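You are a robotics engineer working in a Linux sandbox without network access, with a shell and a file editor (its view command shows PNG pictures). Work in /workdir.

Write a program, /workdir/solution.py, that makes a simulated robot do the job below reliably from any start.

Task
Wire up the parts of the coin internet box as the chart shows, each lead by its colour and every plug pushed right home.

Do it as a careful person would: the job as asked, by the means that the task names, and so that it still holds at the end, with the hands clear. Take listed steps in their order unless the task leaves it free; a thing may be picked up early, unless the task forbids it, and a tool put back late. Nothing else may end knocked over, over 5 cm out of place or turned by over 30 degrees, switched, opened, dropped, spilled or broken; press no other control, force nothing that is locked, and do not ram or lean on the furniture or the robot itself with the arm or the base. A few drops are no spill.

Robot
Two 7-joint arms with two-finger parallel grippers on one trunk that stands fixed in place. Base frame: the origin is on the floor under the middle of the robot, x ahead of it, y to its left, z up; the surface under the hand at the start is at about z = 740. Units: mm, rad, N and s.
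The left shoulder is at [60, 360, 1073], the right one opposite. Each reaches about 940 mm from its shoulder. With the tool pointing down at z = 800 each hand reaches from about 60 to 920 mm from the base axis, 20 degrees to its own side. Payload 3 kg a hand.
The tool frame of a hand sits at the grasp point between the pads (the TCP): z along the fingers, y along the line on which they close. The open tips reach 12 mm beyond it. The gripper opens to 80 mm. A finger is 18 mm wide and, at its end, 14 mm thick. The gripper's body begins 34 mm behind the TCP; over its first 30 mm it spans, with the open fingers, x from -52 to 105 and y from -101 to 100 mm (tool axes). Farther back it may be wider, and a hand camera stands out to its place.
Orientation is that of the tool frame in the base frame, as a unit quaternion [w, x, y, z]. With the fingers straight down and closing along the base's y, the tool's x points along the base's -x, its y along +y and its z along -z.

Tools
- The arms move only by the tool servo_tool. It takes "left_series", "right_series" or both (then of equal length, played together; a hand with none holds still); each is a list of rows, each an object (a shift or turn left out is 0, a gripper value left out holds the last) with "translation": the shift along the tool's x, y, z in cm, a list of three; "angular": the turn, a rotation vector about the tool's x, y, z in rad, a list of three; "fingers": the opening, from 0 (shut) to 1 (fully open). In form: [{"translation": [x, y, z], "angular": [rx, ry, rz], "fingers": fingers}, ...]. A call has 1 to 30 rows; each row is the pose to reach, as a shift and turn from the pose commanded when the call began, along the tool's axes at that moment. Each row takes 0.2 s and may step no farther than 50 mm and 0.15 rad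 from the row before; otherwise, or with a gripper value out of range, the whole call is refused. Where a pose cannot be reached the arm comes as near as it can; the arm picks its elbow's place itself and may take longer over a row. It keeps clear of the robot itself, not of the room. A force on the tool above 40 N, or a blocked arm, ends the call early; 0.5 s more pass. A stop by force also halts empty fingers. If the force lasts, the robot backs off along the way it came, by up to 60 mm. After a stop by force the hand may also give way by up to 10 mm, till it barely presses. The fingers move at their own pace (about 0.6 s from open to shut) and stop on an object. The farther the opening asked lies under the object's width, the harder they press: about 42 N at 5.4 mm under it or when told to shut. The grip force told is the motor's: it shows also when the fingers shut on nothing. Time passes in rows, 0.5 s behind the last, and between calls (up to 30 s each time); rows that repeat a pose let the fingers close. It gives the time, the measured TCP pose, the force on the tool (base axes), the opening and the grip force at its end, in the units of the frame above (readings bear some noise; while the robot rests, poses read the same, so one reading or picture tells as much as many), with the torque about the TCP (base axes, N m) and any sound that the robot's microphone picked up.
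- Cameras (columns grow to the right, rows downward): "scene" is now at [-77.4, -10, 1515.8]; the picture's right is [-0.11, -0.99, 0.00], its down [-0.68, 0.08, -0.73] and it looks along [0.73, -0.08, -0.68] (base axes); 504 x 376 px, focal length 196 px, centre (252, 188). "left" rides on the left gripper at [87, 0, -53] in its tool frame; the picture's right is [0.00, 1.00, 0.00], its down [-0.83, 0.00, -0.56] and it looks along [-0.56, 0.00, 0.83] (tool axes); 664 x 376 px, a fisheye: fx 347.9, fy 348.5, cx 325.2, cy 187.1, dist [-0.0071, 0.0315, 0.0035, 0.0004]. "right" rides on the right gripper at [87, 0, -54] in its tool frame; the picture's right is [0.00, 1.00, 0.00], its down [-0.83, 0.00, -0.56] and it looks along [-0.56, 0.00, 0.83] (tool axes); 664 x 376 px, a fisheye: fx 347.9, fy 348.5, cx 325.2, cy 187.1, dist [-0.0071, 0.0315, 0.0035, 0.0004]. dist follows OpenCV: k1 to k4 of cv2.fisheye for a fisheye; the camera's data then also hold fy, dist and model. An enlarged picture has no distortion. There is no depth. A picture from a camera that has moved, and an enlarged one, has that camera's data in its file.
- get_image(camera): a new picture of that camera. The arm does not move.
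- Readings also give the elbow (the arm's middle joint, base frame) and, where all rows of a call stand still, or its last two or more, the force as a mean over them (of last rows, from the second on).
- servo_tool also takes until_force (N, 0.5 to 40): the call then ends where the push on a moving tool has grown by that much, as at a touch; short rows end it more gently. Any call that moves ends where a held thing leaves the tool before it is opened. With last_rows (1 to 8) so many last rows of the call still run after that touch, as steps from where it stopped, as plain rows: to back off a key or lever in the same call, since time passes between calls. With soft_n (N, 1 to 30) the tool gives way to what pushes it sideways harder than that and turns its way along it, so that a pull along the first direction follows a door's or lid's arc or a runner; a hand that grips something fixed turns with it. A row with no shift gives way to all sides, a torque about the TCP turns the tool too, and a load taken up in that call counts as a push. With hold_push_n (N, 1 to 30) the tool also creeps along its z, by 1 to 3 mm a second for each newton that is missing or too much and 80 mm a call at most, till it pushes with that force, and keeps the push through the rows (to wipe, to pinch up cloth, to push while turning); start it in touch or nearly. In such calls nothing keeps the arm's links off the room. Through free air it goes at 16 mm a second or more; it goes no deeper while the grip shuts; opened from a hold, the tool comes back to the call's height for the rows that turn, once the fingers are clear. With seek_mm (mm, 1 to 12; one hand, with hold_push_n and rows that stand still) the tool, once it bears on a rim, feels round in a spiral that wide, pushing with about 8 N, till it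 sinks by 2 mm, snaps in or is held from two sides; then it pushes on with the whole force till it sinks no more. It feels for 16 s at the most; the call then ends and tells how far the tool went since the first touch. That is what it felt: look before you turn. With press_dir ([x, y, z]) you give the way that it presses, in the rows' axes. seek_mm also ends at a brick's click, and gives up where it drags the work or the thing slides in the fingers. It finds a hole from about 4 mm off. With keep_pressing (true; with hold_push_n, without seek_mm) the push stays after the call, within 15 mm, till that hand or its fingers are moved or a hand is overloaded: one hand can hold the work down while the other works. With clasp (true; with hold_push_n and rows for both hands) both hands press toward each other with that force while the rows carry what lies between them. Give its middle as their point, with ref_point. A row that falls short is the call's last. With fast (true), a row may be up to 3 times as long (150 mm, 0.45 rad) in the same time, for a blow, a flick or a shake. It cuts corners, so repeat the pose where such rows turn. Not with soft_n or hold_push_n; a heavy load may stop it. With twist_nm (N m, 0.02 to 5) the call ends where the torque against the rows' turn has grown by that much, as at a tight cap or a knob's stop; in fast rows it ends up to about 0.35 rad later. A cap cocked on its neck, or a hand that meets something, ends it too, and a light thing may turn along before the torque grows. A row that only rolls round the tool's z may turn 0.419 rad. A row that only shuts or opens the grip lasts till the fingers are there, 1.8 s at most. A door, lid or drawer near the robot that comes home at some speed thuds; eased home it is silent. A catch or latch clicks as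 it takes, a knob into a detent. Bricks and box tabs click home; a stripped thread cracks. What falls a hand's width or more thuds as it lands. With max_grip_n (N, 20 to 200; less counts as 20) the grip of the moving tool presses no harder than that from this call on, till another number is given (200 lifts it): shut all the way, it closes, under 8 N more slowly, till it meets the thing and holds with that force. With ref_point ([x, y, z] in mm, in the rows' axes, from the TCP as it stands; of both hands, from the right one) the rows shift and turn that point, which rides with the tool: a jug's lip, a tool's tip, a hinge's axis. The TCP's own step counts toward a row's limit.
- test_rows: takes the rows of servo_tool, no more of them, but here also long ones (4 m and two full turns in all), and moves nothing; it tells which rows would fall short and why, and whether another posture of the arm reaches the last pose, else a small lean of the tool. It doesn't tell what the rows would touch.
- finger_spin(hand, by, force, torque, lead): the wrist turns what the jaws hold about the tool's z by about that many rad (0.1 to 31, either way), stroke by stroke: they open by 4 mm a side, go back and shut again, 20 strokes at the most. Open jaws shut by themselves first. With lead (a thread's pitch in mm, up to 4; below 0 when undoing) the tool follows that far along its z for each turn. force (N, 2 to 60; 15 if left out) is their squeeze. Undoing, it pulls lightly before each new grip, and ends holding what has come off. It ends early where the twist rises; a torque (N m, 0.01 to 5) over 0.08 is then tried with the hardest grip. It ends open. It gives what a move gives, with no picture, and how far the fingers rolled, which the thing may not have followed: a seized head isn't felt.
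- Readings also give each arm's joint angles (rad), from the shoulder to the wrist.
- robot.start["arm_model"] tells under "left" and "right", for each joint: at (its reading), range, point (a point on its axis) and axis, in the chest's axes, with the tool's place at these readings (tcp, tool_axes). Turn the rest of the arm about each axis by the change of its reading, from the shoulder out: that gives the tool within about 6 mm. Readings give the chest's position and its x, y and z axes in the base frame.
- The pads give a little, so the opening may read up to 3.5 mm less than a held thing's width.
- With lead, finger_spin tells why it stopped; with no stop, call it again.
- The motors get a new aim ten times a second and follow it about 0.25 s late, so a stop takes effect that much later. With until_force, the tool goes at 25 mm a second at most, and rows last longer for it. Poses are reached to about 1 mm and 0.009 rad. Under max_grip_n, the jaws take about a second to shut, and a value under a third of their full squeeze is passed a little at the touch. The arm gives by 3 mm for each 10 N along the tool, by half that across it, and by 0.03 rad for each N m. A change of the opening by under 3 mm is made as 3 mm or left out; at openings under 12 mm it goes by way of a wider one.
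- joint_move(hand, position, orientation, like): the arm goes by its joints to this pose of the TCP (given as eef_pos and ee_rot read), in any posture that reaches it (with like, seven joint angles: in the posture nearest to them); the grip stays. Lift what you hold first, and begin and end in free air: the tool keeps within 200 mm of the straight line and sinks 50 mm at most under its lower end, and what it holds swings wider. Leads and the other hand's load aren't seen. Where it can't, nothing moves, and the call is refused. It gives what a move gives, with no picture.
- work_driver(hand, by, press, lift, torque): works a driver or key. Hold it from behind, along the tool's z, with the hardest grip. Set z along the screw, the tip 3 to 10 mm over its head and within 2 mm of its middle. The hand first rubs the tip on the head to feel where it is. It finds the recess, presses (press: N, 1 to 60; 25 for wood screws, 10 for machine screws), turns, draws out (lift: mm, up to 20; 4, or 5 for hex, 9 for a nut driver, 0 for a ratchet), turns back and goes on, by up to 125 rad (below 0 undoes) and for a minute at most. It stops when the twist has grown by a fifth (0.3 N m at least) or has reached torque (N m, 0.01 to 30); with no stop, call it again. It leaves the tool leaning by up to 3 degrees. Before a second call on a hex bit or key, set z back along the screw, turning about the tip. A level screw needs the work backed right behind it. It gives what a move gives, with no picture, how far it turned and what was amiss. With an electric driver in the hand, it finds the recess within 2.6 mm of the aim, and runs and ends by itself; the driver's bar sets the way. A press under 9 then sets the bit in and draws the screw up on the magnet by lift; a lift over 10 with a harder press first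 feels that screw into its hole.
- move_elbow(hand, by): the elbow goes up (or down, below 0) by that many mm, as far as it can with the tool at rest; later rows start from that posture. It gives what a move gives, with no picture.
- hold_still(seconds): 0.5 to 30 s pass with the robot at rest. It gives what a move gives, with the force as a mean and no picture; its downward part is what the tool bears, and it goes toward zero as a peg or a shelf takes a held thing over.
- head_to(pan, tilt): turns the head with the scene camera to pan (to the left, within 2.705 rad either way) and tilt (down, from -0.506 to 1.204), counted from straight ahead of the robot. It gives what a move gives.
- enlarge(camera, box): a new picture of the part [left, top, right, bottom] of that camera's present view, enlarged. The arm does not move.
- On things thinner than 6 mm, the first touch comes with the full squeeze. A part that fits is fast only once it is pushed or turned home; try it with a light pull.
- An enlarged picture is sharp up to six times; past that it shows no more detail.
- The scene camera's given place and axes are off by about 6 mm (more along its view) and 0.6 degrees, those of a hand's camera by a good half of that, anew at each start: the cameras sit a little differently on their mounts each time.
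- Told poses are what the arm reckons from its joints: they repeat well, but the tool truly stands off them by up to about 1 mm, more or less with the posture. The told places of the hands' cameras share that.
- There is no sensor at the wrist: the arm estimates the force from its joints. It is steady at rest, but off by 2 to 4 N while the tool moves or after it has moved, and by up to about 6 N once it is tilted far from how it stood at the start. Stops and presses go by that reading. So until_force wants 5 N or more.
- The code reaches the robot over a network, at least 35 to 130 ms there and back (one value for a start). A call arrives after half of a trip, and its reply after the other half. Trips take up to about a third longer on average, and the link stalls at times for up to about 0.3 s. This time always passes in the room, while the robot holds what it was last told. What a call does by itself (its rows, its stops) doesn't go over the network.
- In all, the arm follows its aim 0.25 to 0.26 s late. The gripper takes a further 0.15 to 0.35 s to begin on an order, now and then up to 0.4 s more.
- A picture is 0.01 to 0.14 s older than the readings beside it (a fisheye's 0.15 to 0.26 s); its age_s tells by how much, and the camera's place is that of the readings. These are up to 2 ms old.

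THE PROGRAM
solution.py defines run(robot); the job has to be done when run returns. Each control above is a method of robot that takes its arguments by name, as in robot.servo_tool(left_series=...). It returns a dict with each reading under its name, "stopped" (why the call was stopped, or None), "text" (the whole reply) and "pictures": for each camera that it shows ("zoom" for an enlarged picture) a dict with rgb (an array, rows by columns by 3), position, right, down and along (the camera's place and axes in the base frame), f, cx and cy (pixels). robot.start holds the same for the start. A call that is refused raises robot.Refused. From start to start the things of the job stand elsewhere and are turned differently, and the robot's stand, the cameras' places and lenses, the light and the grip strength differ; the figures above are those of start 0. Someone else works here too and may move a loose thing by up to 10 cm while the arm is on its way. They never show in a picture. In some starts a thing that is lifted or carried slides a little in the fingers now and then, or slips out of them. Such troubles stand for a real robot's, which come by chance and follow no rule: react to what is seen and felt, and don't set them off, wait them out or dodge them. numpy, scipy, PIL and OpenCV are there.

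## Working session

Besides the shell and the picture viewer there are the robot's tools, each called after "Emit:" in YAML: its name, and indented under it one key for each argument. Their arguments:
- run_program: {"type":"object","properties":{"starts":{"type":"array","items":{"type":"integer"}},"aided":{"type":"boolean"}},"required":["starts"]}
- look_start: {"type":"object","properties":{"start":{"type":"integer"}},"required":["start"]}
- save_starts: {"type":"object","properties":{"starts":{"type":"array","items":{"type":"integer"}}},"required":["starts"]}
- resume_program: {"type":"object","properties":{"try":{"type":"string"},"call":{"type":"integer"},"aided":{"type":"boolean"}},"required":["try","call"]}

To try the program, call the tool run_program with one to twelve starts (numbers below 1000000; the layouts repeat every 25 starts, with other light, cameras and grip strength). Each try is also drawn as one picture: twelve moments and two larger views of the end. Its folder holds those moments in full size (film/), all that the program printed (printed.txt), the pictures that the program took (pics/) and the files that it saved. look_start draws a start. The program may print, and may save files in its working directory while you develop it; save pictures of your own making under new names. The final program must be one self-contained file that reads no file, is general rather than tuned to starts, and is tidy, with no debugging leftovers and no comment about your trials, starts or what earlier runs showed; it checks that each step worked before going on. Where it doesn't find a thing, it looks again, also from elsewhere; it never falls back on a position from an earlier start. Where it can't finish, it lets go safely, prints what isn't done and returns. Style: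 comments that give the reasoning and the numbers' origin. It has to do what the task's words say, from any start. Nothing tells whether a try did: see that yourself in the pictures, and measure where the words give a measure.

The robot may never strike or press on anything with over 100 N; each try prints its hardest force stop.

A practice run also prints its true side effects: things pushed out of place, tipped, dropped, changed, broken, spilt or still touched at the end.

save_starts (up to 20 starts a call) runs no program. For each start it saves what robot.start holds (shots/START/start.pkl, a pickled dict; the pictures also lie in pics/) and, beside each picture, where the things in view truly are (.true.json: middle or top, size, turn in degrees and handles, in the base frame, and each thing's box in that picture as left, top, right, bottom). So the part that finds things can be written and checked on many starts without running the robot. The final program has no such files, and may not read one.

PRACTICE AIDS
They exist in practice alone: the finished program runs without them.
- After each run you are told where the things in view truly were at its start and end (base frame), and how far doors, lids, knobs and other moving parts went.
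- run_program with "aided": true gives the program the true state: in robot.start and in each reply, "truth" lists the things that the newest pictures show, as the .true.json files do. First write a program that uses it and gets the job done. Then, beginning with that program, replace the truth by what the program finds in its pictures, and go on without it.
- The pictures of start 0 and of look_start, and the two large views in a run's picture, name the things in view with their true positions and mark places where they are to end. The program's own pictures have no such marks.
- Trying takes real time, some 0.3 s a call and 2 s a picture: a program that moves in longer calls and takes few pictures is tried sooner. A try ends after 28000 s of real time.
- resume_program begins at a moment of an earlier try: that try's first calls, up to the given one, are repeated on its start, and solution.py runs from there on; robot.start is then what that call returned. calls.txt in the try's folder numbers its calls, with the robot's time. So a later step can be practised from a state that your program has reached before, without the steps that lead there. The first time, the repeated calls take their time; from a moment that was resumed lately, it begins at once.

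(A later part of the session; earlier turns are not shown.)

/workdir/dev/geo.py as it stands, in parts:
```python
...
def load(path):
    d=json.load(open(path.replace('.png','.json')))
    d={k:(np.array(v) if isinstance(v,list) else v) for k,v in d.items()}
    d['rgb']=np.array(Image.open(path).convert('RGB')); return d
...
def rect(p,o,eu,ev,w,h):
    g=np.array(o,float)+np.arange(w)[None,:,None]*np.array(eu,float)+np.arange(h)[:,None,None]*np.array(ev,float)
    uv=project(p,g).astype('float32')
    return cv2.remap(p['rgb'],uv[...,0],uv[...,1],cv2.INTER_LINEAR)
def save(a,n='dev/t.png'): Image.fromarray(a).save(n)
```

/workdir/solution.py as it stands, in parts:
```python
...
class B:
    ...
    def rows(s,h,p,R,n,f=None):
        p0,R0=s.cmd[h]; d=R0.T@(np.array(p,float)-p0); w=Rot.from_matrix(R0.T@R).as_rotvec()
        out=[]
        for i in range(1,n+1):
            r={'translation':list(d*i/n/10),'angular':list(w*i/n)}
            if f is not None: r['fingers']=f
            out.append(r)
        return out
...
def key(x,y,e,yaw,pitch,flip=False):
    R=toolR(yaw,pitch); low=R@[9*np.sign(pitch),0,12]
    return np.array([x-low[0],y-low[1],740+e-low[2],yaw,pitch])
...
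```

```bash
mkdir -p /workdir/src && cd /workdir && cat > src/collect.py <<'E'
import numpy as np, cv2, pickle, time
from scipy.spatial.transform import Rotation as Rot
DOWN=np.diag([-1.,1,-1])
def axes(yaw,pitch): return Rot.from_euler('ZY',[yaw,-pitch],degrees=True).as_matrix()@DOWN
CAM=np.array([87,0,-53.5]); CAX=np.array([[0,1,0],[-.8267,0,-.5627],[-.5627,0,.8267]])
def cam_at(c,yaw,pitch): return np.r_[np.array(c,float)-axes(yaw,pitch)@CAM,yaw,pitch]
def aim_at(X,d,yaw,pitch): return cam_at(np.array(X,float)-d*axes(yaw,pitch)@CAX[2],yaw,pitch)
L=[]
class A:
    def __init__(s,robot):
        s.r=robot; s.last=robot.start; s.key={h:np.r_[robot.start[h+'_eef_pos'],0,0] for h in('left','right')}
    def move(s,plan,f=None):
        n=max(int(max(1,np.ceil(np.linalg.norm((k-s.key[h])[:3])/45),np.ceil(np.linalg.norm((k-s.key[h])[3:])/8))) for h,k in plan.items())
        a={}
        for h,k in plan.items():
            c=s.key[h];R0=axes(*c[3:]);rows=[]
            for i in list(range(1,n+1))+[n]*2:
                q=c+(k-c)*i/n
                rows.append(dict(translation=list(R0.T@(q-c)[:3]/10),angular=list(Rot.from_matrix(R0.T@axes(*q[3:])).as_rotvec()),**({} if f is None else {'fingers':f})))
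            a[h+'_series']=rows; s.key[h]=k
        t=time.time(); s.last=s.r.servo_tool(**a); s.dt=time.time()-t
    def keep(s,h,tag,r,cam,box=None):
        L.append(dict(cam=h,tag=tag,box=box,pic=dict(r['pictures'][cam]),key=s.key[h].copy(),read={k:v for k,v in s.last.items() if k not in('pictures','truth')},reply={k:v for k,v in r.items() if k!='pictures'}))
    def full(s,h,tag): s.keep(h,tag,s.r.get_image(camera=h),h)
    def look(s,h,X,half,tag):
        k=s.key[h];c=CAX@(axes(*k[3:]).T@(np.array(X,float)-k[:3])-CAM)
        r=np.hypot(c[0],c[1])+1e-9; th=np.arctan2(r,c[2]); td=th*(1-.0071*th**2+.0315*th**4)
        u,v=325.2+348*td*c[0]/r,187.1+348*td*c[1]/r
        u=int(np.clip(u,half,664-half));v=int(np.clip(v,half,376-half));box=[u-half,v-half,u+half,v+half]
        s.keep(h,tag,s.r.enlarge(camera=h,box=box),'zoom',box)
def run(robot):
    a=A(robot); H=('left','right'); S={'left':1,'right':-1}
    y0=[np.mean([c[1] for c in t['corners']]) for t in robot.start['truth'] if t['name']=='grey lead']
    y0=[t['corners'][-1][1] for t in robot.start['truth'] if t['name']=='grey lead']
    y0=max((c for t in robot.start['truth'] if t['name']=='grey lead' for c in t['corners']),key=lambda c:c[2])[1]-285
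    y0=round((y0+15)/50)*50-15
    a.move({h:cam_at([540,S[h]*230,1180],0,-35) for h in H},f=1)
    def fingers(o,tag):
        for h in H:
            k=a.key[h]
            for sg in((1,-1) if o>40 else (0,)): a.look(h,k[:3]+axes(*k[3:])@[9,sg*(o/2+3),6],56 if sg else 100,tag)
    fingers(80,'f80'); a.move(a.key.copy(),f=.3); a.last=robot.hold_still(seconds=1); fingers(24,'f24')
    a.move({h:cam_at([560,S[h]*230,1180],0,0) for h in H},f=1)
    for h in H: a.full(h,'board')
    sv={'left':y0+190,'right':y0-370}
    a.move({h:cam_at([600,sv[h],1220],0,-20) for h in H})
    for h in H:
        a.full(h,'svfull')
        for d in(-140,140): a.look(h,[670,sv[h]+d,746],115,'survey')
    for yl,yr,d,yaw,pt in((130,-385,230,0,15),(130,-385,150,0,15),(60,-230,330,25,5),(110,-300,230,-25,20),(130,-385,230,0,15)):
        Y={'left':y0+yl,'right':y0+yr}
        if yaw: a.move({h:aim_at([790,Y[h],783],d,-S[h]*yaw,pt) for h in H})
        else: a.move({h:aim_at([790,Y[h],783],d,0,pt) for h in H})
        for h in H: a.look(h,[790,Y[h],783],int(min(150,110*348/d)),'sock')
    pickle.dump(dict(L=L,y0=y0,truth=robot.start['truth']),open('log.pkl','wb'))
E
cp src/collect.py solution.py
```

```text
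(no output)
```

Emit:
run_program:
  starts: [0,1,2,3,4,5,6,7,8,9,10,11]
  aided: true

```text
start 0: the program ran to its end; ended at 24 s after 34 calls; force stops 1, the hardest at 107 N; side effects: none; picture: runs/013_start0/film.png
truly, at the start (base frame, mm): blue lead middle [683.0, 119.0, 743.0]; blue plug middle [681.0, 287.0, 746.0], turned 1.0 degrees; blue plug middle [685.0, -48.0, 746.0], turned -179.0 degrees; yellow lead middle [625.0, -140.0, 742.0]; yellow plug middle [634.0, 157.0, 746.0], turned -2.0 degrees; yellow plug middle [615.0, -438.0, 746.0], turned 178.0 degrees; white lead middle [761.0, -274.0, 743.0]; white plug middle [749.0, -120.0, 746.0], turned 9.0 degrees; white plug middle [766.0, -429.0, 746.0], turned -177.0 degrees; red lead middle [734.0, -385.0, 743.0]; red plug middle [752.0, -230.0, 746.0], turned -6.0 degrees; red plug middle [713.0, -539.0, 746.0], turned 172.0 degrees; grey lead middle [738.0, 184.0, 746.0]; grey plug middle [748.0, 28.0, 746.0], turned 180.0 degrees
truly, at the end (base frame, mm): blue lead middle [683.0, 119.0, 743.0]; blue plug middle [681.0, 287.0, 746.0], turned 1.0 degrees; blue plug middle [685.0, -48.0, 746.0], turned -179.0 degrees; yellow lead middle [625.0, -140.0, 742.0]; yellow plug middle [634.0, 157.0, 746.0], turned -2.0 degrees; yellow plug middle [615.0, -438.0, 746.0], turned 178.0 degrees; white lead middle [761.0, -274.0, 743.0]; white plug middle [749.0, -120.0, 746.0], turned 9.0 degrees; white plug middle [766.0, -429.0, 746.0], turned -177.0 degrees; red lead middle [734.0, -385.0, 743.0]; red plug middle [752.0, -230.0, 746.0], turned -6.0 degrees; red plug middle [713.0, -539.0, 746.0], turned 172.0 degrees; grey lead middle [738.0, 184.0, 746.0];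 grey plug middle [748.0, 28.0, 746.0], turned 180.0 degrees

start 1: the program ran to its end; ended at 23 s after 34 calls; force stops 1, the hardest at 99 N; side effects: none; picture: runs/013_start1/film.png
truly, at the start (base frame, mm): blue lead middle [628.0, 33.0, 743.0]; blue plug middle [658.0, 198.0, 746.0], turned -9.0 degrees; blue plug middle [602.0, -132.0, 746.0], turned 173.0 degrees; yellow lead middle [622.0, -298.0, 742.0]; yellow plug middle [634.0, -1.0, 746.0], turned -7.0 degrees; yellow plug middle [618.0, -596.0, 746.0], turned 179.0 degrees; white lead middle [711.0, -209.0, 743.0]; white plug middle [687.0, -55.0, 746.0], turned 8.0 degrees; white plug middle [735.0, -363.0, 746.0], turned -172.0 degrees; red lead middle [745.0, -445.0, 743.0]; red plug middle [772.0, -292.0, 746.0], turned -10.0 degrees; red plug middle [718.0, -599.0, 746.0], turned 170.0 degrees; grey lead middle [743.0, 136.0, 746.0]; grey plug middle [755.0, -19.0, 746.0], turned 175.0 degrees
truly, at the end (base frame, mm): blue lead middle [628.0, 33.0, 743.0]; blue plug middle [658.0, 198.0, 746.0], turned -9.0 degrees; blue plug middle [602.0, -132.0, 746.0], turned 173.0 degrees; yellow lead middle [622.0, -298.0, 742.0]; yellow plug middle [634.0, -1.0, 746.0], turned -7.0 degrees; yellow plug middle [618.0, -596.0, 746.0], turned 179.0 degrees; white lead middle [711.0, -209.0, 743.0]; white plug middle [687.0, -55.0, 746.0], turned 8.0 degrees; white plug middle [735.0, -363.0, 746.0], turned -172.0 degrees; red lead middle [745.0, -445.0, 743.0]; red plug middle [772.0, -292.0, 746.0], turned -10.0 degrees; red plug middle [718.0, -599.0, 746.0], turned 170.0 degrees; grey lead middle [743.0, 136.0, 746.0]; grey plug middle [755.0, -19.0, 746.0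], turned 175.0 degrees; wiring chart middle [1016.0, -217.0, 908.0], turned -87.0 degrees

start 2: the program ran to its end; ended at 21 s after 34 calls; force stops 1, the hardest at 103 N; side effects: none; picture: runs/013_start2/film.png
truly, at the start (base frame, mm): blue lead middle [685.0, 176.0, 743.0]; blue plug middle [706.0, 342.0, 746.0], turned -7.0 degrees; blue plug middle [665.0, 10.0, 746.0], turned 173.0 degrees; yellow lead middle [636.0, -111.0, 742.0]; yellow plug middle [634.0, 187.0, 746.0], turned 0.0 degrees; yellow plug middle [638.0, -408.0, 746.0], turned -180.0 degrees; white lead middle [718.0, -240.0, 743.0]; white plug middle [666.0, -93.0, 746.0], turned 18.0 degrees; white plug middle [772.0, -386.0, 747.0], turned -160.0 degrees; red lead middle [761.0, -358.0, 743.0]; red plug middle [778.0, -204.0, 746.0], turned -5.0 degrees; red plug middle [747.0, -513.0, 746.0], turned 176.0 degrees; grey lead middle [723.0, 208.0, 746.0]; grey plug middle [708.0, 55.0, 746.0], turned 175.0 degrees
truly, at the end (base frame, mm): blue lead middle [685.0, 176.0, 743.0]; blue plug middle [706.0, 342.0, 746.0], turned -7.0 degrees; blue plug middle [665.0, 10.0, 746.0], turned 173.0 degrees; yellow lead middle [636.0, -111.0, 742.0]; yellow plug middle [634.0, 187.0, 746.0], turned 0.0 degrees; yellow plug middle [638.0, -408.0, 746.0], turned -180.0 degrees; white lead middle [718.0, -240.0, 743.0]; white plug middle [666.0, -93.0, 746.0], turned 18.0 degrees; white plug middle [772.0, -386.0, 747.0], turned -160.0 degrees; red lead middle [761.0, -358.0, 743.0]; red plug middle [778.0, -204.0, 746.0], turned -5.0 degrees; red plug middle [747.0, -513.0, 746.0], turned 176.0 degrees; grey lead middle [723.0, 208.0, 746.0]; grey plug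 middle [708.0, 55.0, 746.0], turned 175.0 degrees; wiring chart middle [1037.0, -148.0, 908.0], turned -78.0 degrees

start 3: the program ran to its end; ended at 20 s after 34 calls; force stops 1, the hardest at 80 N; side effects: none; picture: runs/013_start3/film.png
truly, at the start (base frame, mm): blue lead middle [657.0, 154.0, 743.0]; blue plug middle [637.0, 321.0, 746.0], turned 7.0 degrees; blue plug middle [676.0, -12.0, 746.0], turned -173.0 degrees; yellow lead middle [628.0, -108.0, 742.0]; yellow plug middle [648.0, 188.0, 746.0], turned -4.0 degrees; yellow plug middle [608.0, -405.0, 746.0], turned 176.0 degrees; white lead middle [719.0, -158.0, 743.0]; white plug middle [724.0, -3.0, 746.0], turned -3.0 degrees; white plug middle [713.0, -313.0, 746.0], turned 176.0 degrees; red lead middle [691.0, -276.0, 743.0]; red plug middle [647.0, -127.0, 746.0], turned 17.0 degrees; red plug middle [742.0, -423.0, 746.0], turned -160.0 degrees; grey lead middle [727.0, 256.0, 746.0]; grey plug middle [743.0, 111.0, 746.0], turned -178.0 degrees
truly, at the end (base frame, mm): blue lead middle [657.0, 154.0, 743.0]; blue plug middle [637.0, 321.0, 746.0], turned 7.0 degrees; blue plug middle [676.0, -12.0, 746.0], turned -173.0 degrees; yellow lead middle [628.0, -108.0, 742.0]; yellow plug middle [648.0, 188.0, 746.0], turned -4.0 degrees; yellow plug middle [608.0, -405.0, 746.0], turned 176.0 degrees; white lead middle [719.0, -158.0, 743.0]; white plug middle [724.0, -3.0, 746.0], turned -3.0 degrees; white plug middle [713.0, -313.0, 746.0], turned 176.0 degrees; red lead middle [691.0, -276.0, 743.0]; red plug middle [647.0, -127.0, 746.0], turned 17.0 degrees; red plug middle [742.0, -423.0, 746.0], turned -160.0 degrees; grey lead middle [727.0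, 256.0, 746.0]; grey plug middle [743.0, 111.0, 746.0], turned -178.0 degrees; wiring chart middle [1062.0, -96.0, 908.0], turned -107.0 degrees

start 4: the program ran to its end; ended at 22 s after 34 calls; force stops 1, the hardest at 119 N; side effects: none; picture: runs/013_start4/film.png
truly, at the start (base frame, mm): blue lead middle [769.0, 56.0, 743.0]; blue plug middle [766.0, 224.0, 746.0], turned 1.0 degrees; blue plug middle [771.0, -111.0, 746.0], turned -179.0 degrees; yellow lead middle [601.0, -225.0, 742.0]; yellow plug middle [600.0, 72.0, 746.0], turned 0.0 degrees; yellow plug middle [602.0, -523.0, 746.0], turned -180.0 degrees; white lead middle [722.0, -354.0, 743.0]; white plug middle [682.0, -203.0, 746.0], turned 14.0 degrees; white plug middle [762.0, -504.0, 746.0], turned -166.0 degrees; red lead middle [644.0, -446.0, 743.0]; red plug middle [651.0, -290.0, 746.0], turned -3.0 degrees; red plug middle [637.0, -601.0, 746.0], turned 177.0 degrees; grey lead middle [737.0, 53.0, 746.0]; grey plug middle [712.0, -109.0, 746.0], turned -178.0 degrees
truly, at the end (base frame, mm): blue lead middle [769.0, 56.0, 743.0]; blue plug middle [766.0, 224.0, 746.0], turned 1.0 degrees; blue plug middle [771.0, -111.0, 746.0], turned -179.0 degrees; yellow lead middle [601.0, -225.0, 742.0]; yellow plug middle [600.0, 72.0, 746.0], turned 0.0 degrees; yellow plug middle [602.0, -523.0, 746.0], turned -180.0 degrees; white lead middle [722.0, -354.0, 743.0]; white plug middle [682.0, -203.0, 746.0], turned 14.0 degrees; white plug middle [762.0, -504.0, 746.0], turned -166.0 degrees; red lead middle [644.0, -446.0, 743.0]; red plug middle [651.0, -290.0, 746.0], turned -3.0 degrees; red plug middle [637.0, -601.0, 746.0], turned 177.0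 degrees; grey lead middle [737.0, 53.0, 746.0]; grey plug middle [712.0, -109.0, 746.0], turned -178.0 degrees; wiring chart middle [1032.0, -145.0, 908.0], turned -95.0 degrees

start 5: the program ran to its end; ended at 23 s after 34 calls; force stops 1, the hardest at 139 N; side effects: none; picture: runs/013_start5/film.png
truly, at the start (base frame, mm): blue lead middle [727.0, 55.0, 744.0]; blue plug middle [767.0, 206.0, 746.0], turned 6.0 degrees; blue plug middle [619.0, -68.0, 746.0], turned 132.0 degrees; yellow lead middle [748.0, -134.0, 743.0]; yellow plug middle [735.0, 162.0, 746.0], turned 8.0 degrees; yellow plug middle [750.0, -431.0, 746.0], turned -180.0 degrees; white lead middle [733.0, -150.0, 744.0]; white plug middle [772.0, 0.0, 747.0], turned -18.0 degrees; white plug middle [693.0, -300.0, 746.0], turned 164.0 degrees; red lead middle [645.0, -216.0, 743.0]; red plug middle [656.0, -61.0, 746.0], turned -5.0 degrees; red plug middle [633.0, -372.0, 746.0], turned 175.0 degrees; grey lead middle [725.0, 214.0, 746.0]; grey plug middle [690.0, 54.0, 746.0], turned 180.0 degrees
truly, at the end (base frame, mm): blue lead middle [727.0, 55.0, 744.0]; blue plug middle [767.0, 206.0, 746.0], turned 6.0 degrees; blue plug middle [619.0, -68.0, 746.0], turned 132.0 degrees; yellow lead middle [748.0, -134.0, 743.0]; yellow plug middle [735.0, 162.0, 746.0], turned 8.0 degrees; yellow plug middle [750.0, -431.0, 746.0], turned -180.0 degrees; white lead middle [733.0, -150.0, 744.0]; white plug middle [772.0, 0.0, 747.0], turned -18.0 degrees; white plug middle [693.0, -300.0, 746.0], turned 164.0 degrees; red lead middle [645.0, -216.0, 743.0]; red plug middle [656.0, -61.0, 746.0], turned -5.0 degrees; red plug middle [633.0, -372.0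, 746.0], turned 175.0 degrees; grey lead middle [725.0, 214.0, 746.0]; grey plug middle [690.0, 54.0, 746.0], turned 180.0 degrees; wiring chart middle [1029.0, -26.0, 908.0], turned -93.0 degrees

start 6: the program ran to its end; ended at 20 s after 34 calls; force stops 1, the hardest at 83 N; side effects: none; picture: runs/013_start6/film.png
truly, at the start (base frame, mm): blue lead middle [643.0, 119.0, 743.0]; blue plug middle [641.0, 286.0, 746.0], turned 1.0 degrees; blue plug middle [645.0, -48.0, 746.0], turned -179.0 degrees; yellow lead middle [735.0, -191.0, 742.0]; yellow plug middle [744.0, 107.0, 746.0], turned -2.0 degrees; yellow plug middle [725.0, -488.0, 746.0], turned 178.0 degrees; white lead middle [762.0, -184.0, 743.0]; white plug middle [760.0, -28.0, 746.0], turned 1.0 degrees; white plug middle [765.0, -339.0, 746.0], turned -179.0 degrees; red lead middle [653.0, -288.0, 743.0]; red plug middle [663.0, -133.0, 746.0], turned -4.0 degrees; red plug middle [643.0, -443.0, 746.0], turned 176.0 degrees; grey lead middle [729.0, 180.0, 746.0]; grey plug middle [720.0, 21.0, 746.0], turned -180.0 degrees
truly, at the end (base frame, mm): blue lead middle [643.0, 119.0, 743.0]; blue plug middle [641.0, 286.0, 746.0], turned 1.0 degrees; blue plug middle [645.0, -48.0, 746.0], turned -179.0 degrees; yellow lead middle [735.0, -191.0, 742.0]; yellow plug middle [744.0, 107.0, 746.0], turned -2.0 degrees; yellow plug middle [725.0, -488.0, 746.0], turned 178.0 degrees; white lead middle [762.0, -184.0, 743.0]; white plug middle [760.0, -28.0, 746.0], turned 1.0 degrees; white plug middle [765.0, -339.0, 746.0], turned -179.0 degrees; red lead middle [653.0, -288.0, 743.0]; red plug middle [663.0, -133.0, 746.0], turned -4.0 degrees; red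 plug middle [643.0, -443.0, 746.0], turned 176.0 degrees; grey lead middle [729.0, 180.0, 746.0]; grey plug middle [720.0, 21.0, 746.0], turned -180.0 degrees; wiring chart middle [1029.0, -175.0, 908.0], turned -94.0 degrees

start 7: the program ran to its end; ended at 24 s after 34 calls; force stops 1, the hardest at 132 N; side effects: none; picture: runs/013_start7/film.png
truly, at the start (base frame, mm): blue lead middle [665.0, 175.0, 743.0]; blue plug middle [678.0, 341.0, 746.0], turned -4.0 degrees; blue plug middle [652.0, 8.0, 746.0], turned 176.0 degrees; yellow lead middle [628.0, -161.0, 742.0]; yellow plug middle [627.0, 136.0, 746.0], turned 0.0 degrees; yellow plug middle [630.0, -459.0, 746.0], turned -180.0 degrees; white lead middle [684.0, -219.0, 743.0]; white plug middle [656.0, -73.0, 746.0], turned 26.0 degrees; white plug middle [646.0, -366.0, 746.0], turned 152.0 degrees; red lead middle [713.0, -326.0, 744.0]; red plug middle [652.0, -185.0, 747.0], turned 30.0 degrees; red plug middle [756.0, -475.0, 746.0], turned -165.0 degrees; grey lead middle [714.0, 194.0, 746.0]; grey plug middle [687.0, 39.0, 746.0], turned 178.0 degrees
truly, at the end (base frame, mm): blue lead middle [665.0, 175.0, 743.0]; blue plug middle [678.0, 341.0, 746.0], turned -4.0 degrees; blue plug middle [652.0, 8.0, 746.0], turned 176.0 degrees; yellow lead middle [628.0, -161.0, 742.0]; yellow plug middle [627.0, 136.0, 746.0], turned 0.0 degrees; yellow plug middle [630.0, -459.0, 746.0], turned -180.0 degrees; white lead middle [684.0, -219.0, 743.0]; white plug middle [656.0, -73.0, 746.0], turned 26.0 degrees; white plug middle [646.0, -366.0, 746.0], turned 152.0 degrees; red lead middle [713.0, -326.0, 744.0]; red plug middle [652.0, -185.0, 747.0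], turned 30.0 degrees; red plug middle [756.0, -475.0, 746.0], turned -165.0 degrees; grey lead middle [714.0, 194.0, 746.0]; grey plug middle [687.0, 39.0, 746.0], turned 178.0 degrees; wiring chart middle [1047.0, -81.0, 908.0], turned -100.0 degrees

start 8: the program ran to its end; ended at 22 s after 34 calls; force stops 1, the hardest at 121 N; side effects: none; picture: runs/013_start8/film.png
truly, at the start (base frame, mm): blue lead middle [656.0, 199.0, 743.0]; blue plug middle [666.0, 366.0, 746.0], turned -3.0 degrees; blue plug middle [645.0, 31.0, 746.0], turned 177.0 degrees; yellow lead middle [599.0, -88.0, 742.0]; yellow plug middle [601.0, 209.0, 746.0], turned 0.0 degrees; yellow plug middle [597.0, -386.0, 746.0], turned 180.0 degrees; white lead middle [713.0, -203.0, 743.0]; white plug middle [707.0, -47.0, 746.0], turned 2.0 degrees; white plug middle [719.0, -358.0, 746.0], turned -178.0 degrees; red lead middle [758.0, -246.0, 743.0]; red plug middle [749.0, -90.0, 746.0], turned 3.0 degrees; red plug middle [766.0, -401.0, 746.0], turned -177.0 degrees; grey lead middle [744.0, 213.0, 745.0]; grey plug middle [740.0, 50.0, 746.0], turned -178.0 degrees
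truly, at the end (base frame, mm): blue lead middle [656.0, 199.0, 743.0]; blue plug middle [666.0, 366.0, 746.0], turned -3.0 degrees; blue plug middle [645.0, 31.0, 746.0], turned 177.0 degrees; yellow lead middle [599.0, -88.0, 742.0]; yellow plug middle [601.0, 209.0, 746.0], turned 0.0 degrees; yellow plug middle [597.0, -386.0, 746.0], turned 180.0 degrees; white lead middle [713.0, -203.0, 743.0]; white plug middle [707.0, -47.0, 746.0], turned 2.0 degrees; white plug middle [719.0, -358.0, 746.0], turned -178.0 degrees; red lead middle [758.0, -246.0, 743.0]; red plug middle [749.0, -90.0, 746.0], turned 3.0 degrees; red plug middle [766.0, -401.0, 746.0], turned -177.0 degrees; grey lead middle [744.0, 213.0, 745.0]; grey plug middle [740.0, 50.0, 746.0], turned -178.0 degrees

start 9: the program ran to its end; ended at 23 s after 34 calls; force stops 1, the hardest at 76 N; side effects: none; picture: runs/013_start9/film.png
truly, at the start (base frame, mm): blue lead middle [692.0, 79.0, 743.0]; blue plug middle [726.0, 243.0, 746.0], turned -11.0 degrees; blue plug middle [658.0, -85.0, 746.0], turned 169.0 degrees; yellow lead middle [636.0, -360.0, 742.0]; yellow plug middle [617.0, -63.0, 746.0], turned 4.0 degrees; yellow plug middle [655.0, -657.0, 746.0], turned -176.0 degrees; white lead middle [702.0, -305.0, 743.0]; white plug middle [685.0, -151.0, 746.0], turned 6.0 degrees; white plug middle [719.0, -460.0, 746.0], turned -174.0 degrees; red lead middle [754.0, -328.0, 743.0]; red plug middle [755.0, -173.0, 746.0], turned -1.0 degrees; red plug middle [752.0, -484.0, 746.0], turned 179.0 degrees; grey lead middle [732.0, 98.0, 747.0]; grey plug middle [748.0, -52.0, 746.0], turned -177.0 degrees
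truly, at the end (base frame, mm): blue lead middle [692.0, 79.0, 743.0]; blue plug middle [726.0, 243.0, 746.0], turned -11.0 degrees; blue plug middle [658.0, -85.0, 746.0], turned 169.0 degrees; yellow lead middle [636.0, -360.0, 742.0]; yellow plug middle [617.0, -63.0, 746.0], turned 4.0 degrees; yellow plug middle [655.0, -657.0, 746.0], turned -176.0 degrees; white lead middle [702.0, -305.0, 743.0]; white plug middle [685.0, -151.0, 746.0], turned 6.0 degrees; white plug middle [719.0, -460.0, 746.0], turned -174.0 degrees; red lead middle [754.0, -328.0, 743.0]; red plug middle [755.0, -173.0, 746.0], turned -1.0 degrees; red plug middle [752.0, -484.0, 746.0], turned 179.0 degrees; grey lead middle [732.0, 98.0, 747.0]; grey plug middle [748.0, -52.0, 746.0], turned -177.0 degrees; wiring chart middle [1061.0, -191.0, 908.0], turned -100.0 degrees

start 10: the program ran to its end; ended at 20 s after 34 calls; force stops 1, the hardest at 150 N; side effects: none; picture: runs/013_start10/film.png
truly, at the start (base frame, mm): blue lead middle [764.0, -56.0, 743.0]; blue plug middle [745.0, 109.0, 746.0], turned 13.0 degrees; blue plug middle [769.0, -223.0, 746.0], turned -177.0 degrees; yellow lead middle [602.0, -234.0, 742.0]; yellow plug middle [609.0, 64.0, 746.0], turned -1.0 degrees; yellow plug middle [595.0, -531.0, 746.0], turned 179.0 degrees; white lead middle [737.0, -189.0, 743.0]; white plug middle [719.0, -35.0, 746.0], turned 7.0 degrees; white plug middle [752.0, -344.0, 746.0], turned -174.0 degrees; red lead middle [673.0, -407.0, 743.0]; red plug middle [675.0, -252.0, 746.0], turned -1.0 degrees; red plug middle [669.0, -563.0, 746.0], turned 179.0 degrees; grey lead middle [719.0, 140.0, 746.0]; grey plug middle [695.0,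 -16.0, 746.0], turned 175.0 degrees
truly, at the end (base frame, mm): blue lead middle [764.0, -56.0, 743.0]; blue plug middle [745.0, 109.0, 746.0], turned 13.0 degrees; blue plug middle [769.0, -223.0, 746.0], turned -177.0 degrees; yellow lead middle [602.0, -234.0, 742.0]; yellow plug middle [609.0, 64.0, 746.0], turned -1.0 degrees; yellow plug middle [595.0, -531.0, 746.0], turned 179.0 degrees; white lead middle [737.0, -189.0, 743.0]; white plug middle [719.0, -35.0, 746.0], turned 7.0 degrees; white plug middle [752.0, -344.0, 746.0], turned -174.0 degrees; red lead middle [673.0, -407.0, 743.0]; red plug middle [675.0, -252.0, 746.0], turned -1.0 degrees; red plug middle [669.0, -563.0, 746.0], turned 179.0 degrees; grey lead middle [719.0, 140.0, 746.0]; grey plug middle [695.0, -16.0, 746.0], turned 175.0 degrees

start 11: the program ran to its end; ended at 22 s after 34 calls; force stops 1, the hardest at 134 N; side effects: none; picture: runs/013_start11/film.png
truly, at the start (base frame, mm): blue lead middle [721.0, 216.0, 743.0]; blue plug middle [680.0, 378.0, 746.0], turned 15.0 degrees; blue plug middle [762.0, 54.0, 746.0], turned -168.0 degrees; yellow lead middle [718.0, -169.0, 744.0]; yellow plug middle [705.0, 125.0, 748.0], turned 17.0 degrees; yellow plug middle [704.0, -466.0, 746.0], turned 177.0 degrees; white lead middle [617.0, -178.0, 743.0]; white plug middle [599.0, -24.0, 746.0], turned 6.0 degrees; white plug middle [636.0, -333.0, 746.0], turned -174.0 degrees; red lead middle [732.0, -396.0, 743.0]; red plug middle [761.0, -243.0, 746.0], turned -11.0 degrees; red plug middle [703.0, -549.0, 746.0], turned 169.0 degrees; grey lead middle [726.0, 189.0, 747.0]; grey plug middle [715.0, 33.0, 746.0], turned 173.0 degrees
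truly, at the end (base frame, mm): blue lead middle [721.0, 216.0, 743.0]; blue plug middle [680.0, 378.0, 746.0], turned 15.0 degrees; blue plug middle [762.0, 54.0, 746.0], turned -168.0 degrees; yellow lead middle [718.0, -169.0, 744.0]; yellow plug middle [705.0, 125.0, 748.0], turned 17.0 degrees; yellow plug middle [704.0, -466.0, 746.0], turned 177.0 degrees; white lead middle [617.0, -178.0, 743.0]; white plug middle [599.0, -24.0, 746.0], turned 6.0 degrees; white plug middle [636.0, -333.0, 746.0], turned -174.0 degrees; red lead middle [732.0, -396.0, 743.0]; red plug middle [761.0, -243.0, 746.0], turned -11.0 degrees; red plug middle [703.0, -549.0, 746.0], turned 169.0 degrees; grey lead middle [726.0, 189.0, 747.0]; grey plug middle [715.0, 33.0, 746.0], turned 173.0 degrees; wiring chart middle [1052.0, -134.0, 908.0], turned -86.0 degrees
```

```bash
cd /workdir && python3 - <<'E'
import pickle,numpy as np
D=pickle.load(open('runs/013_start10/log.pkl','rb'));print(D['y0'])
for i,l in enumerate(D['L']):
    h=l['cam'];r=l['read'];print(i,h,l['tag'],np.round(l['key']),np.round(np.array(r[h+'_eef_pos'])-l['key'][:3],1),r['stopped'],r[h+'_contact_force'],r[h+'_joint angles'])
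E
```

```text
-65
0 left f80 [ 581.  230. 1086.    0.  -35.] [-0.1  0.   0.2] None [2.0, 0.4, 2.2] [0.216, 0.361, -0.024, 1.51, 0.124, 1.874, 0.194]
1 left f80 [ 581.  230. 1086.    0.  -35.] [-0.1  0.   0.2] None [2.0, 0.4, 2.2] [0.216, 0.361, -0.024, 1.51, 0.124, 1.874, 0.194]
2 right f80 [ 581. -230. 1086.    0.  -35.] [-0.4 -0.5 -0.1] None [1.8, 3.6, 2.7] [0.124, 0.36, 0.087, 1.511, 0.093, 1.869, 0.211]
3 right f80 [ 581. -230. 1086.    0.  -35.] [-0.4 -0.5 -0.1] None [1.8, 3.6, 2.7] [0.124, 0.36, 0.087, 1.511, 0.093, 1.869, 0.211]
4 left f24 [ 581.  230. 1086.    0.  -35.] [-0.4 -0.4  0.1] None [2.0, 0.4, 2.1] [0.216, 0.36, -0.024, 1.51, 0.124, 1.873, 0.194]
5 right f24 [ 581. -230. 1086.    0.  -35.] [-0.5 -0.3 -0.5] None [1.5, 3.5, 2.7] [0.126, 0.36, 0.087, 1.513, 0.093, 1.869, 0.211]
6 left board [ 647.  230. 1126.    0.    0.] [-0.3 -1.   0.5] None [1.1, -0.1, 0.1] [0.246, 0.131, -0.03, 1.758, 0.007, 1.255, 0.215]
7 right board [ 647. -230. 1126.    0.    0.] [-0.2  0.2  0.4] None [-1.6, 1.0, 0.7] [0.145, 0.133, 0.08, 1.756, -0.014, 1.257, 0.229]
8 left svfull [ 663.  125. 1140.    0.  -20.] [-0.2 -0.3 -0.1] None [2.1, -0.2, -0.3] [0.307, 0.595, 0.038, 0.998, 0.099, 1.878, 0.36]
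9 left survey [ 663.  125. 1140.    0.  -20.] [-0.2 -0.3 -0.1] None [2.1, -0.2, -0.3] [0.307, 0.595, 0.038, 0.998, 0.099, 1.878, 0.36]
10 left survey [ 663.  125. 1140.    0.  -20.] [-0.2 -0.3 -0.1] None [2.1, -0.2, -0.3] [0.307, 0.595, 0.038, 0.998, 0.099, 1.878, 0.36]
11 right svfull [ 663. -435. 1140.    0.  -20.] [-0.1 -0.1  0.3] None [0.9, 2.5, 2.8] [-0.066, 0.421, -0.058, 1.269, -0.019, 1.798, -0.126]
12 right survey [ 663. -435. 1140.    0.  -20.] [-0.1 -0.1  0.3] None [0.9, 2.5, 2.8] [-0.066, 0.421, -0.058, 1.269, -0.019, 1.798, -0.126]
13 right survey [ 663. -435. 1140.    0.  -20.] [-0.1 -0.1  0.3] None [0.9, 2.5, 2.8] [-0.066, 0.421, -0.058, 1.269, -0.019, 1.798, -0.126]
14 left sock [714.  65. 904.   0.  15.] [-0.5  0.1  0.1] None [0.8, 0.4, 1.3] [0.476, 0.6, -0.045, 1.724, -0.155, 0.586, 0.564]
15 right sock [ 714. -450.  904.    0.   15.] [-0.2  0.1  0.3] None [-1.0, 2.4, 1.3] [-0.115, 0.447, -0.023, 1.995, 0.098, 0.44, -0.213]
16 left sock [774.  65. 852.   0.  15.] [-4.6 -0.2  5.2] stopped in row 4 (left hand): the force on the tool passed its limit at 150 N (the readings are from after the stop); the commanded pose is now the measured one [0.5, 0.2, 4.0] [0.436, 0.836, -0.038, 1.438, -0.133, 0.641, 0.518]
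17 right sock [ 774. -450.  852.    0.   15.] [-4.7 -0.4  2.8] stopped in row 4 (left hand): the force on the tool passed its limit at 150 N (the readings are from after the stop); the commanded pose is now the measured one [-2.0, -1.0, 0.1] [-0.108, 0.681, -0.021, 1.738, 0.093, 0.471, -0.197]
18 left sock [684.  45. 993. -25.   5.] [-4.1 -1.1  5.8] None [-0.3, 0.8, 1.3] [0.351, 0.476, 0.145, 1.618, -0.086, 0.974, 0.087]
19 right sock [ 684. -345.  993.   25.    5.] [-3.8  0.4  4.1] None [-0.4, 0.6, 1.2] [-0.066, 0.255, 0.089, 1.951, 0.021, 0.862, -0.426]
20 left sock [712.   8. 897.  25.  20.] [-4.6 -0.9  6.1] None [-0.4, -1.8, 2.1] [0.686, 0.689, -0.175, 1.574, -0.278, 0.717, 1.194]
21 right sock [ 712. -328.  897.  -25.   20.] [-4.   0.   4.2] None [-1.7, -0.5, 0.2] [0.272, 0.431, -0.222, 2.063, -0.232, 0.365, 0.726]
22 left sock [714.  65. 904.   0.  15.] [-5.2 -1.2  5.8] None [0.1, -1.5, 1.7] [0.436, 0.581, 0.005, 1.738, -0.208, 0.597, 0.602]
23 right sock [ 714. -450.  904.    0.   15.] [-4.8  0.1  4.1] None [0.3, 0.7, 0.7] [-0.22, 0.431, 0.082, 2.009, 0.003, 0.45, -0.152]
```

View /workdir/runs/013_start10/film.png

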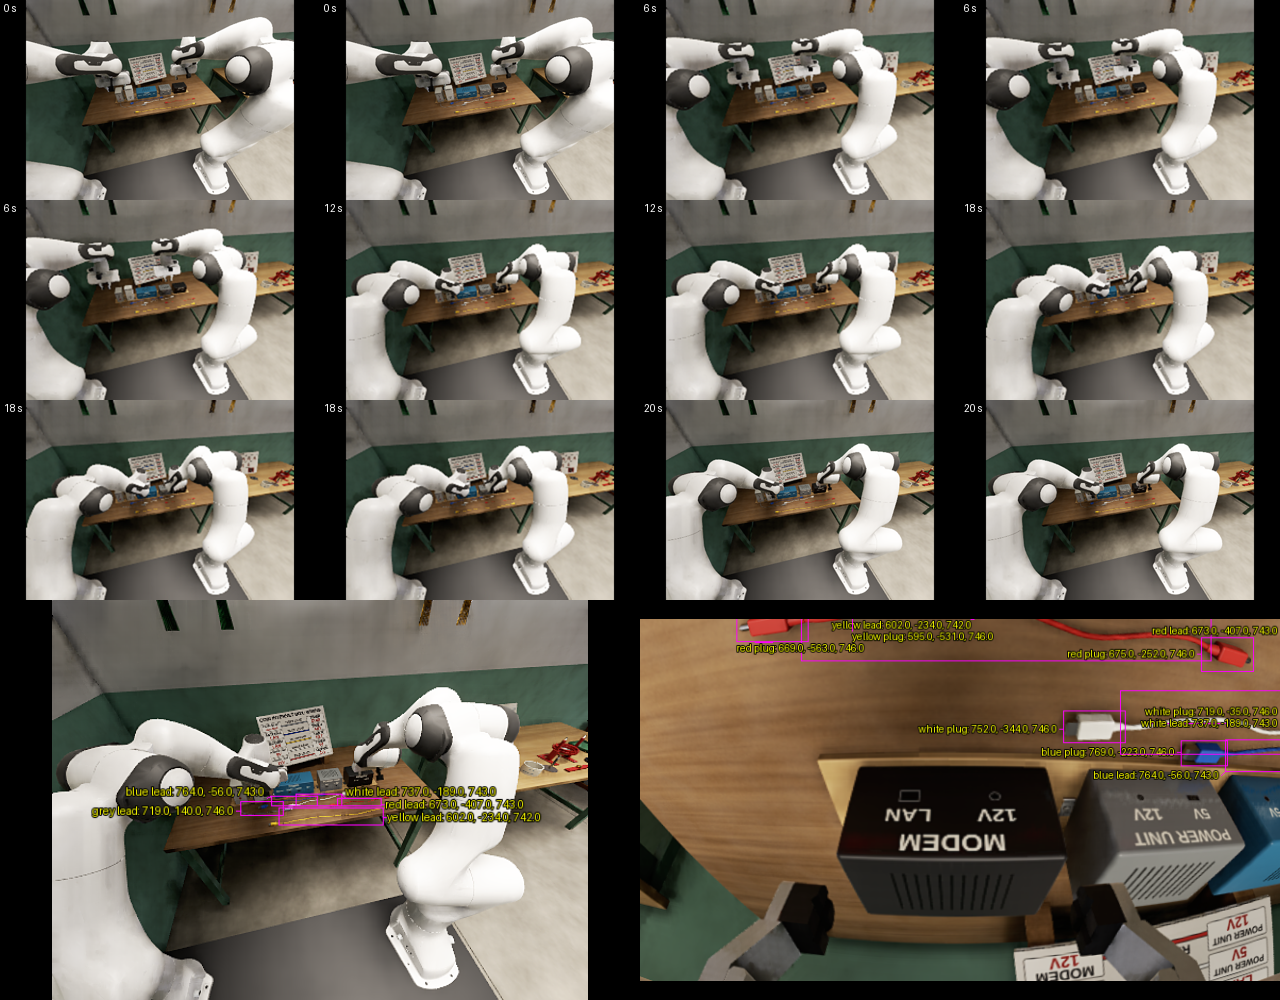

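```bash
cd /workdir && cat > dev/t.py <<'E'
from geo import *
rows=[]
for s in (0,3,8):
    L=pickle.load(open(f'runs/013_start{s}/log.pkl','rb'))['L']
    rows.append(np.hstack([cv2.resize(L[i]['pic']['rgb'],(400,400),interpolation=cv2.INTER_AREA) for i in (0,1,4,5)]))
save(np.vstack(rows))
E
python3 dev/t.py
```

```text
(no output)
```

View /workdir/dev/t.png

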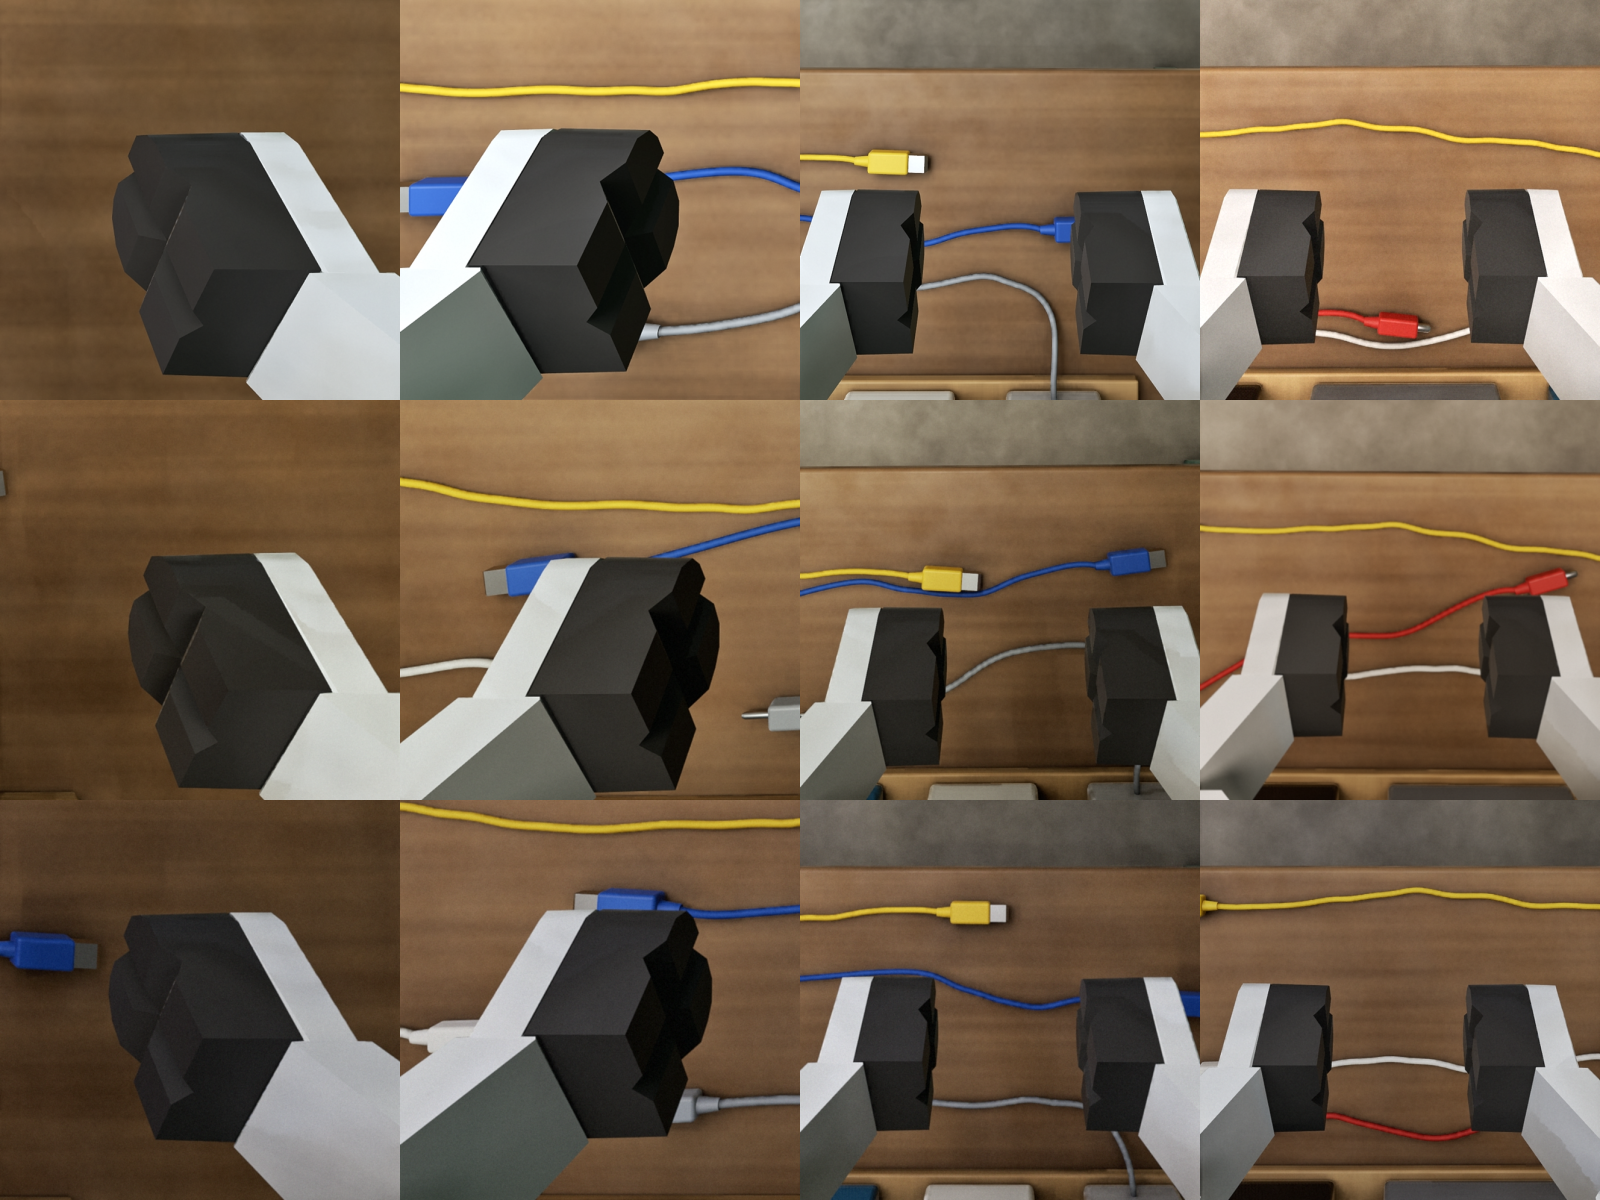

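```bash
cd /workdir && cat > dev/t.py <<'E'
from geo import *
CAM=np.array([87,0,-53.5]); CAX=np.array([[0,1,0],[-.8267,0,-.5627],[-.5627,0,.8267]])
def tool(p): return dict(p,position=CAM,right=CAX[0],down=CAX[1],along=CAX[2])
rows=[]
for s in (0,3,8):
    L=pickle.load(open(f'runs/013_start{s}/log.pkl','rb'))['L']
    r=[]
    for i in range(4):
        sg=1 if i%2==0 else -1
        a=rect(tool(L[i]['pic']),[9,sg*30,22],[0,sg*.1,0],[0,0,-.1],400,400).copy()
        for k in range(0,400,50): a[k,::4]=(255,0,0);a[::4,k]=(255,0,0)
        r.append(a)
    rows.append(np.hstack(r))
save(np.vstack(rows))
E
python3 dev/t.py
```

```text
(no output)
```

View /workdir/dev/t.png

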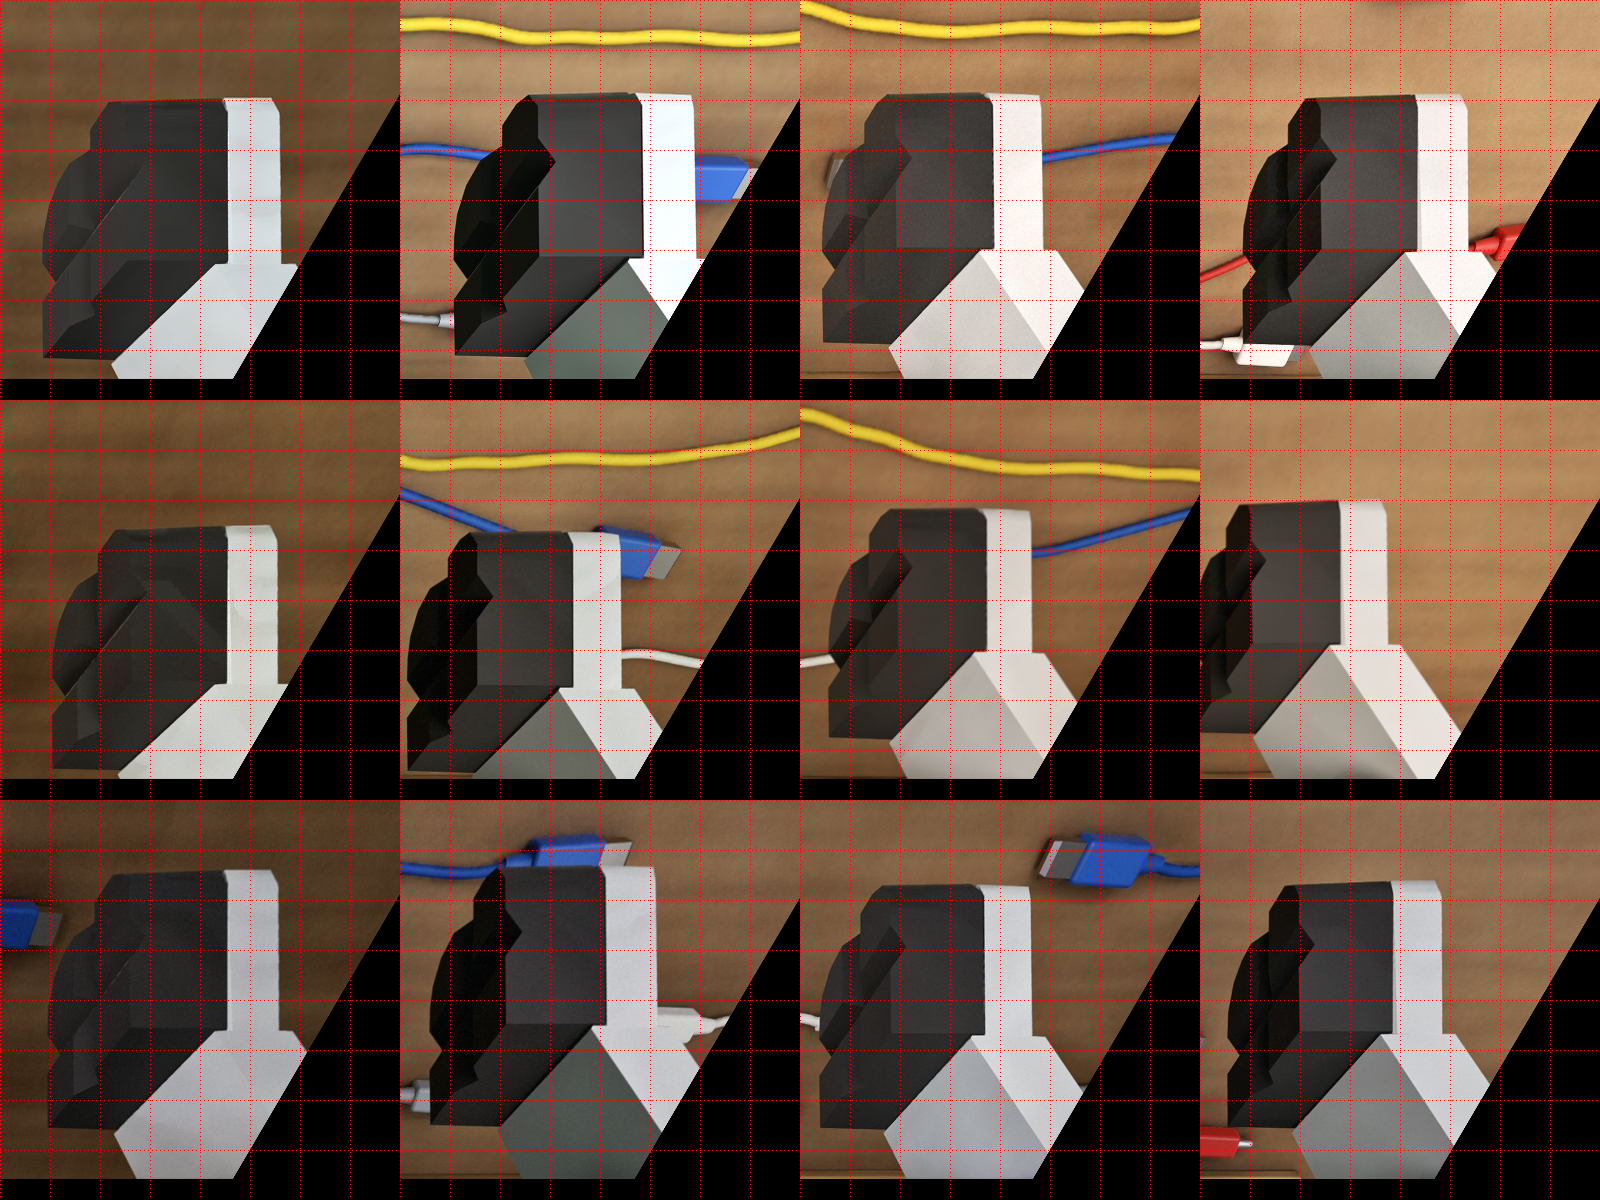

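```bash
cd /workdir && cat > dev/t.py <<'E'
from geo import *
rows=[]
for s in (0,3,8,1):
    D=pickle.load(open(f'runs/013_start{s}/log.pkl','rb'));L=D['L']
    for ii in ((14,15),(18,19)):
      r=[]
      for i in ii:
        yc={14:130,15:-385,18:60,19:-230}[i]+D['y0']
        r.append(rect(L[i]['pic'],[790,yc+120,805],[0,-.3,0],[0,0,-.3],800,130))
      rows.append(np.hstack(r))
save(np.vstack(rows))
rows=[]
for s in (0,3,5,11):
    D=pickle.load(open(f'runs/013_start{s}/log.pkl','rb'));L=D['L']
    r=[]
    for i,yc in ((10,330),(9,50),(13,-230),(12,-510)):
        r.append(rect(L[i]['pic'],[830,D['y0']+yc+160,746],[0,-.8,0],[-.8,0,0],400,370))
    rows.append(np.hstack(r))
save(np.vstack(rows),'dev/t2.png')
E
python3 dev/t.py
```

```text
(no output)
```

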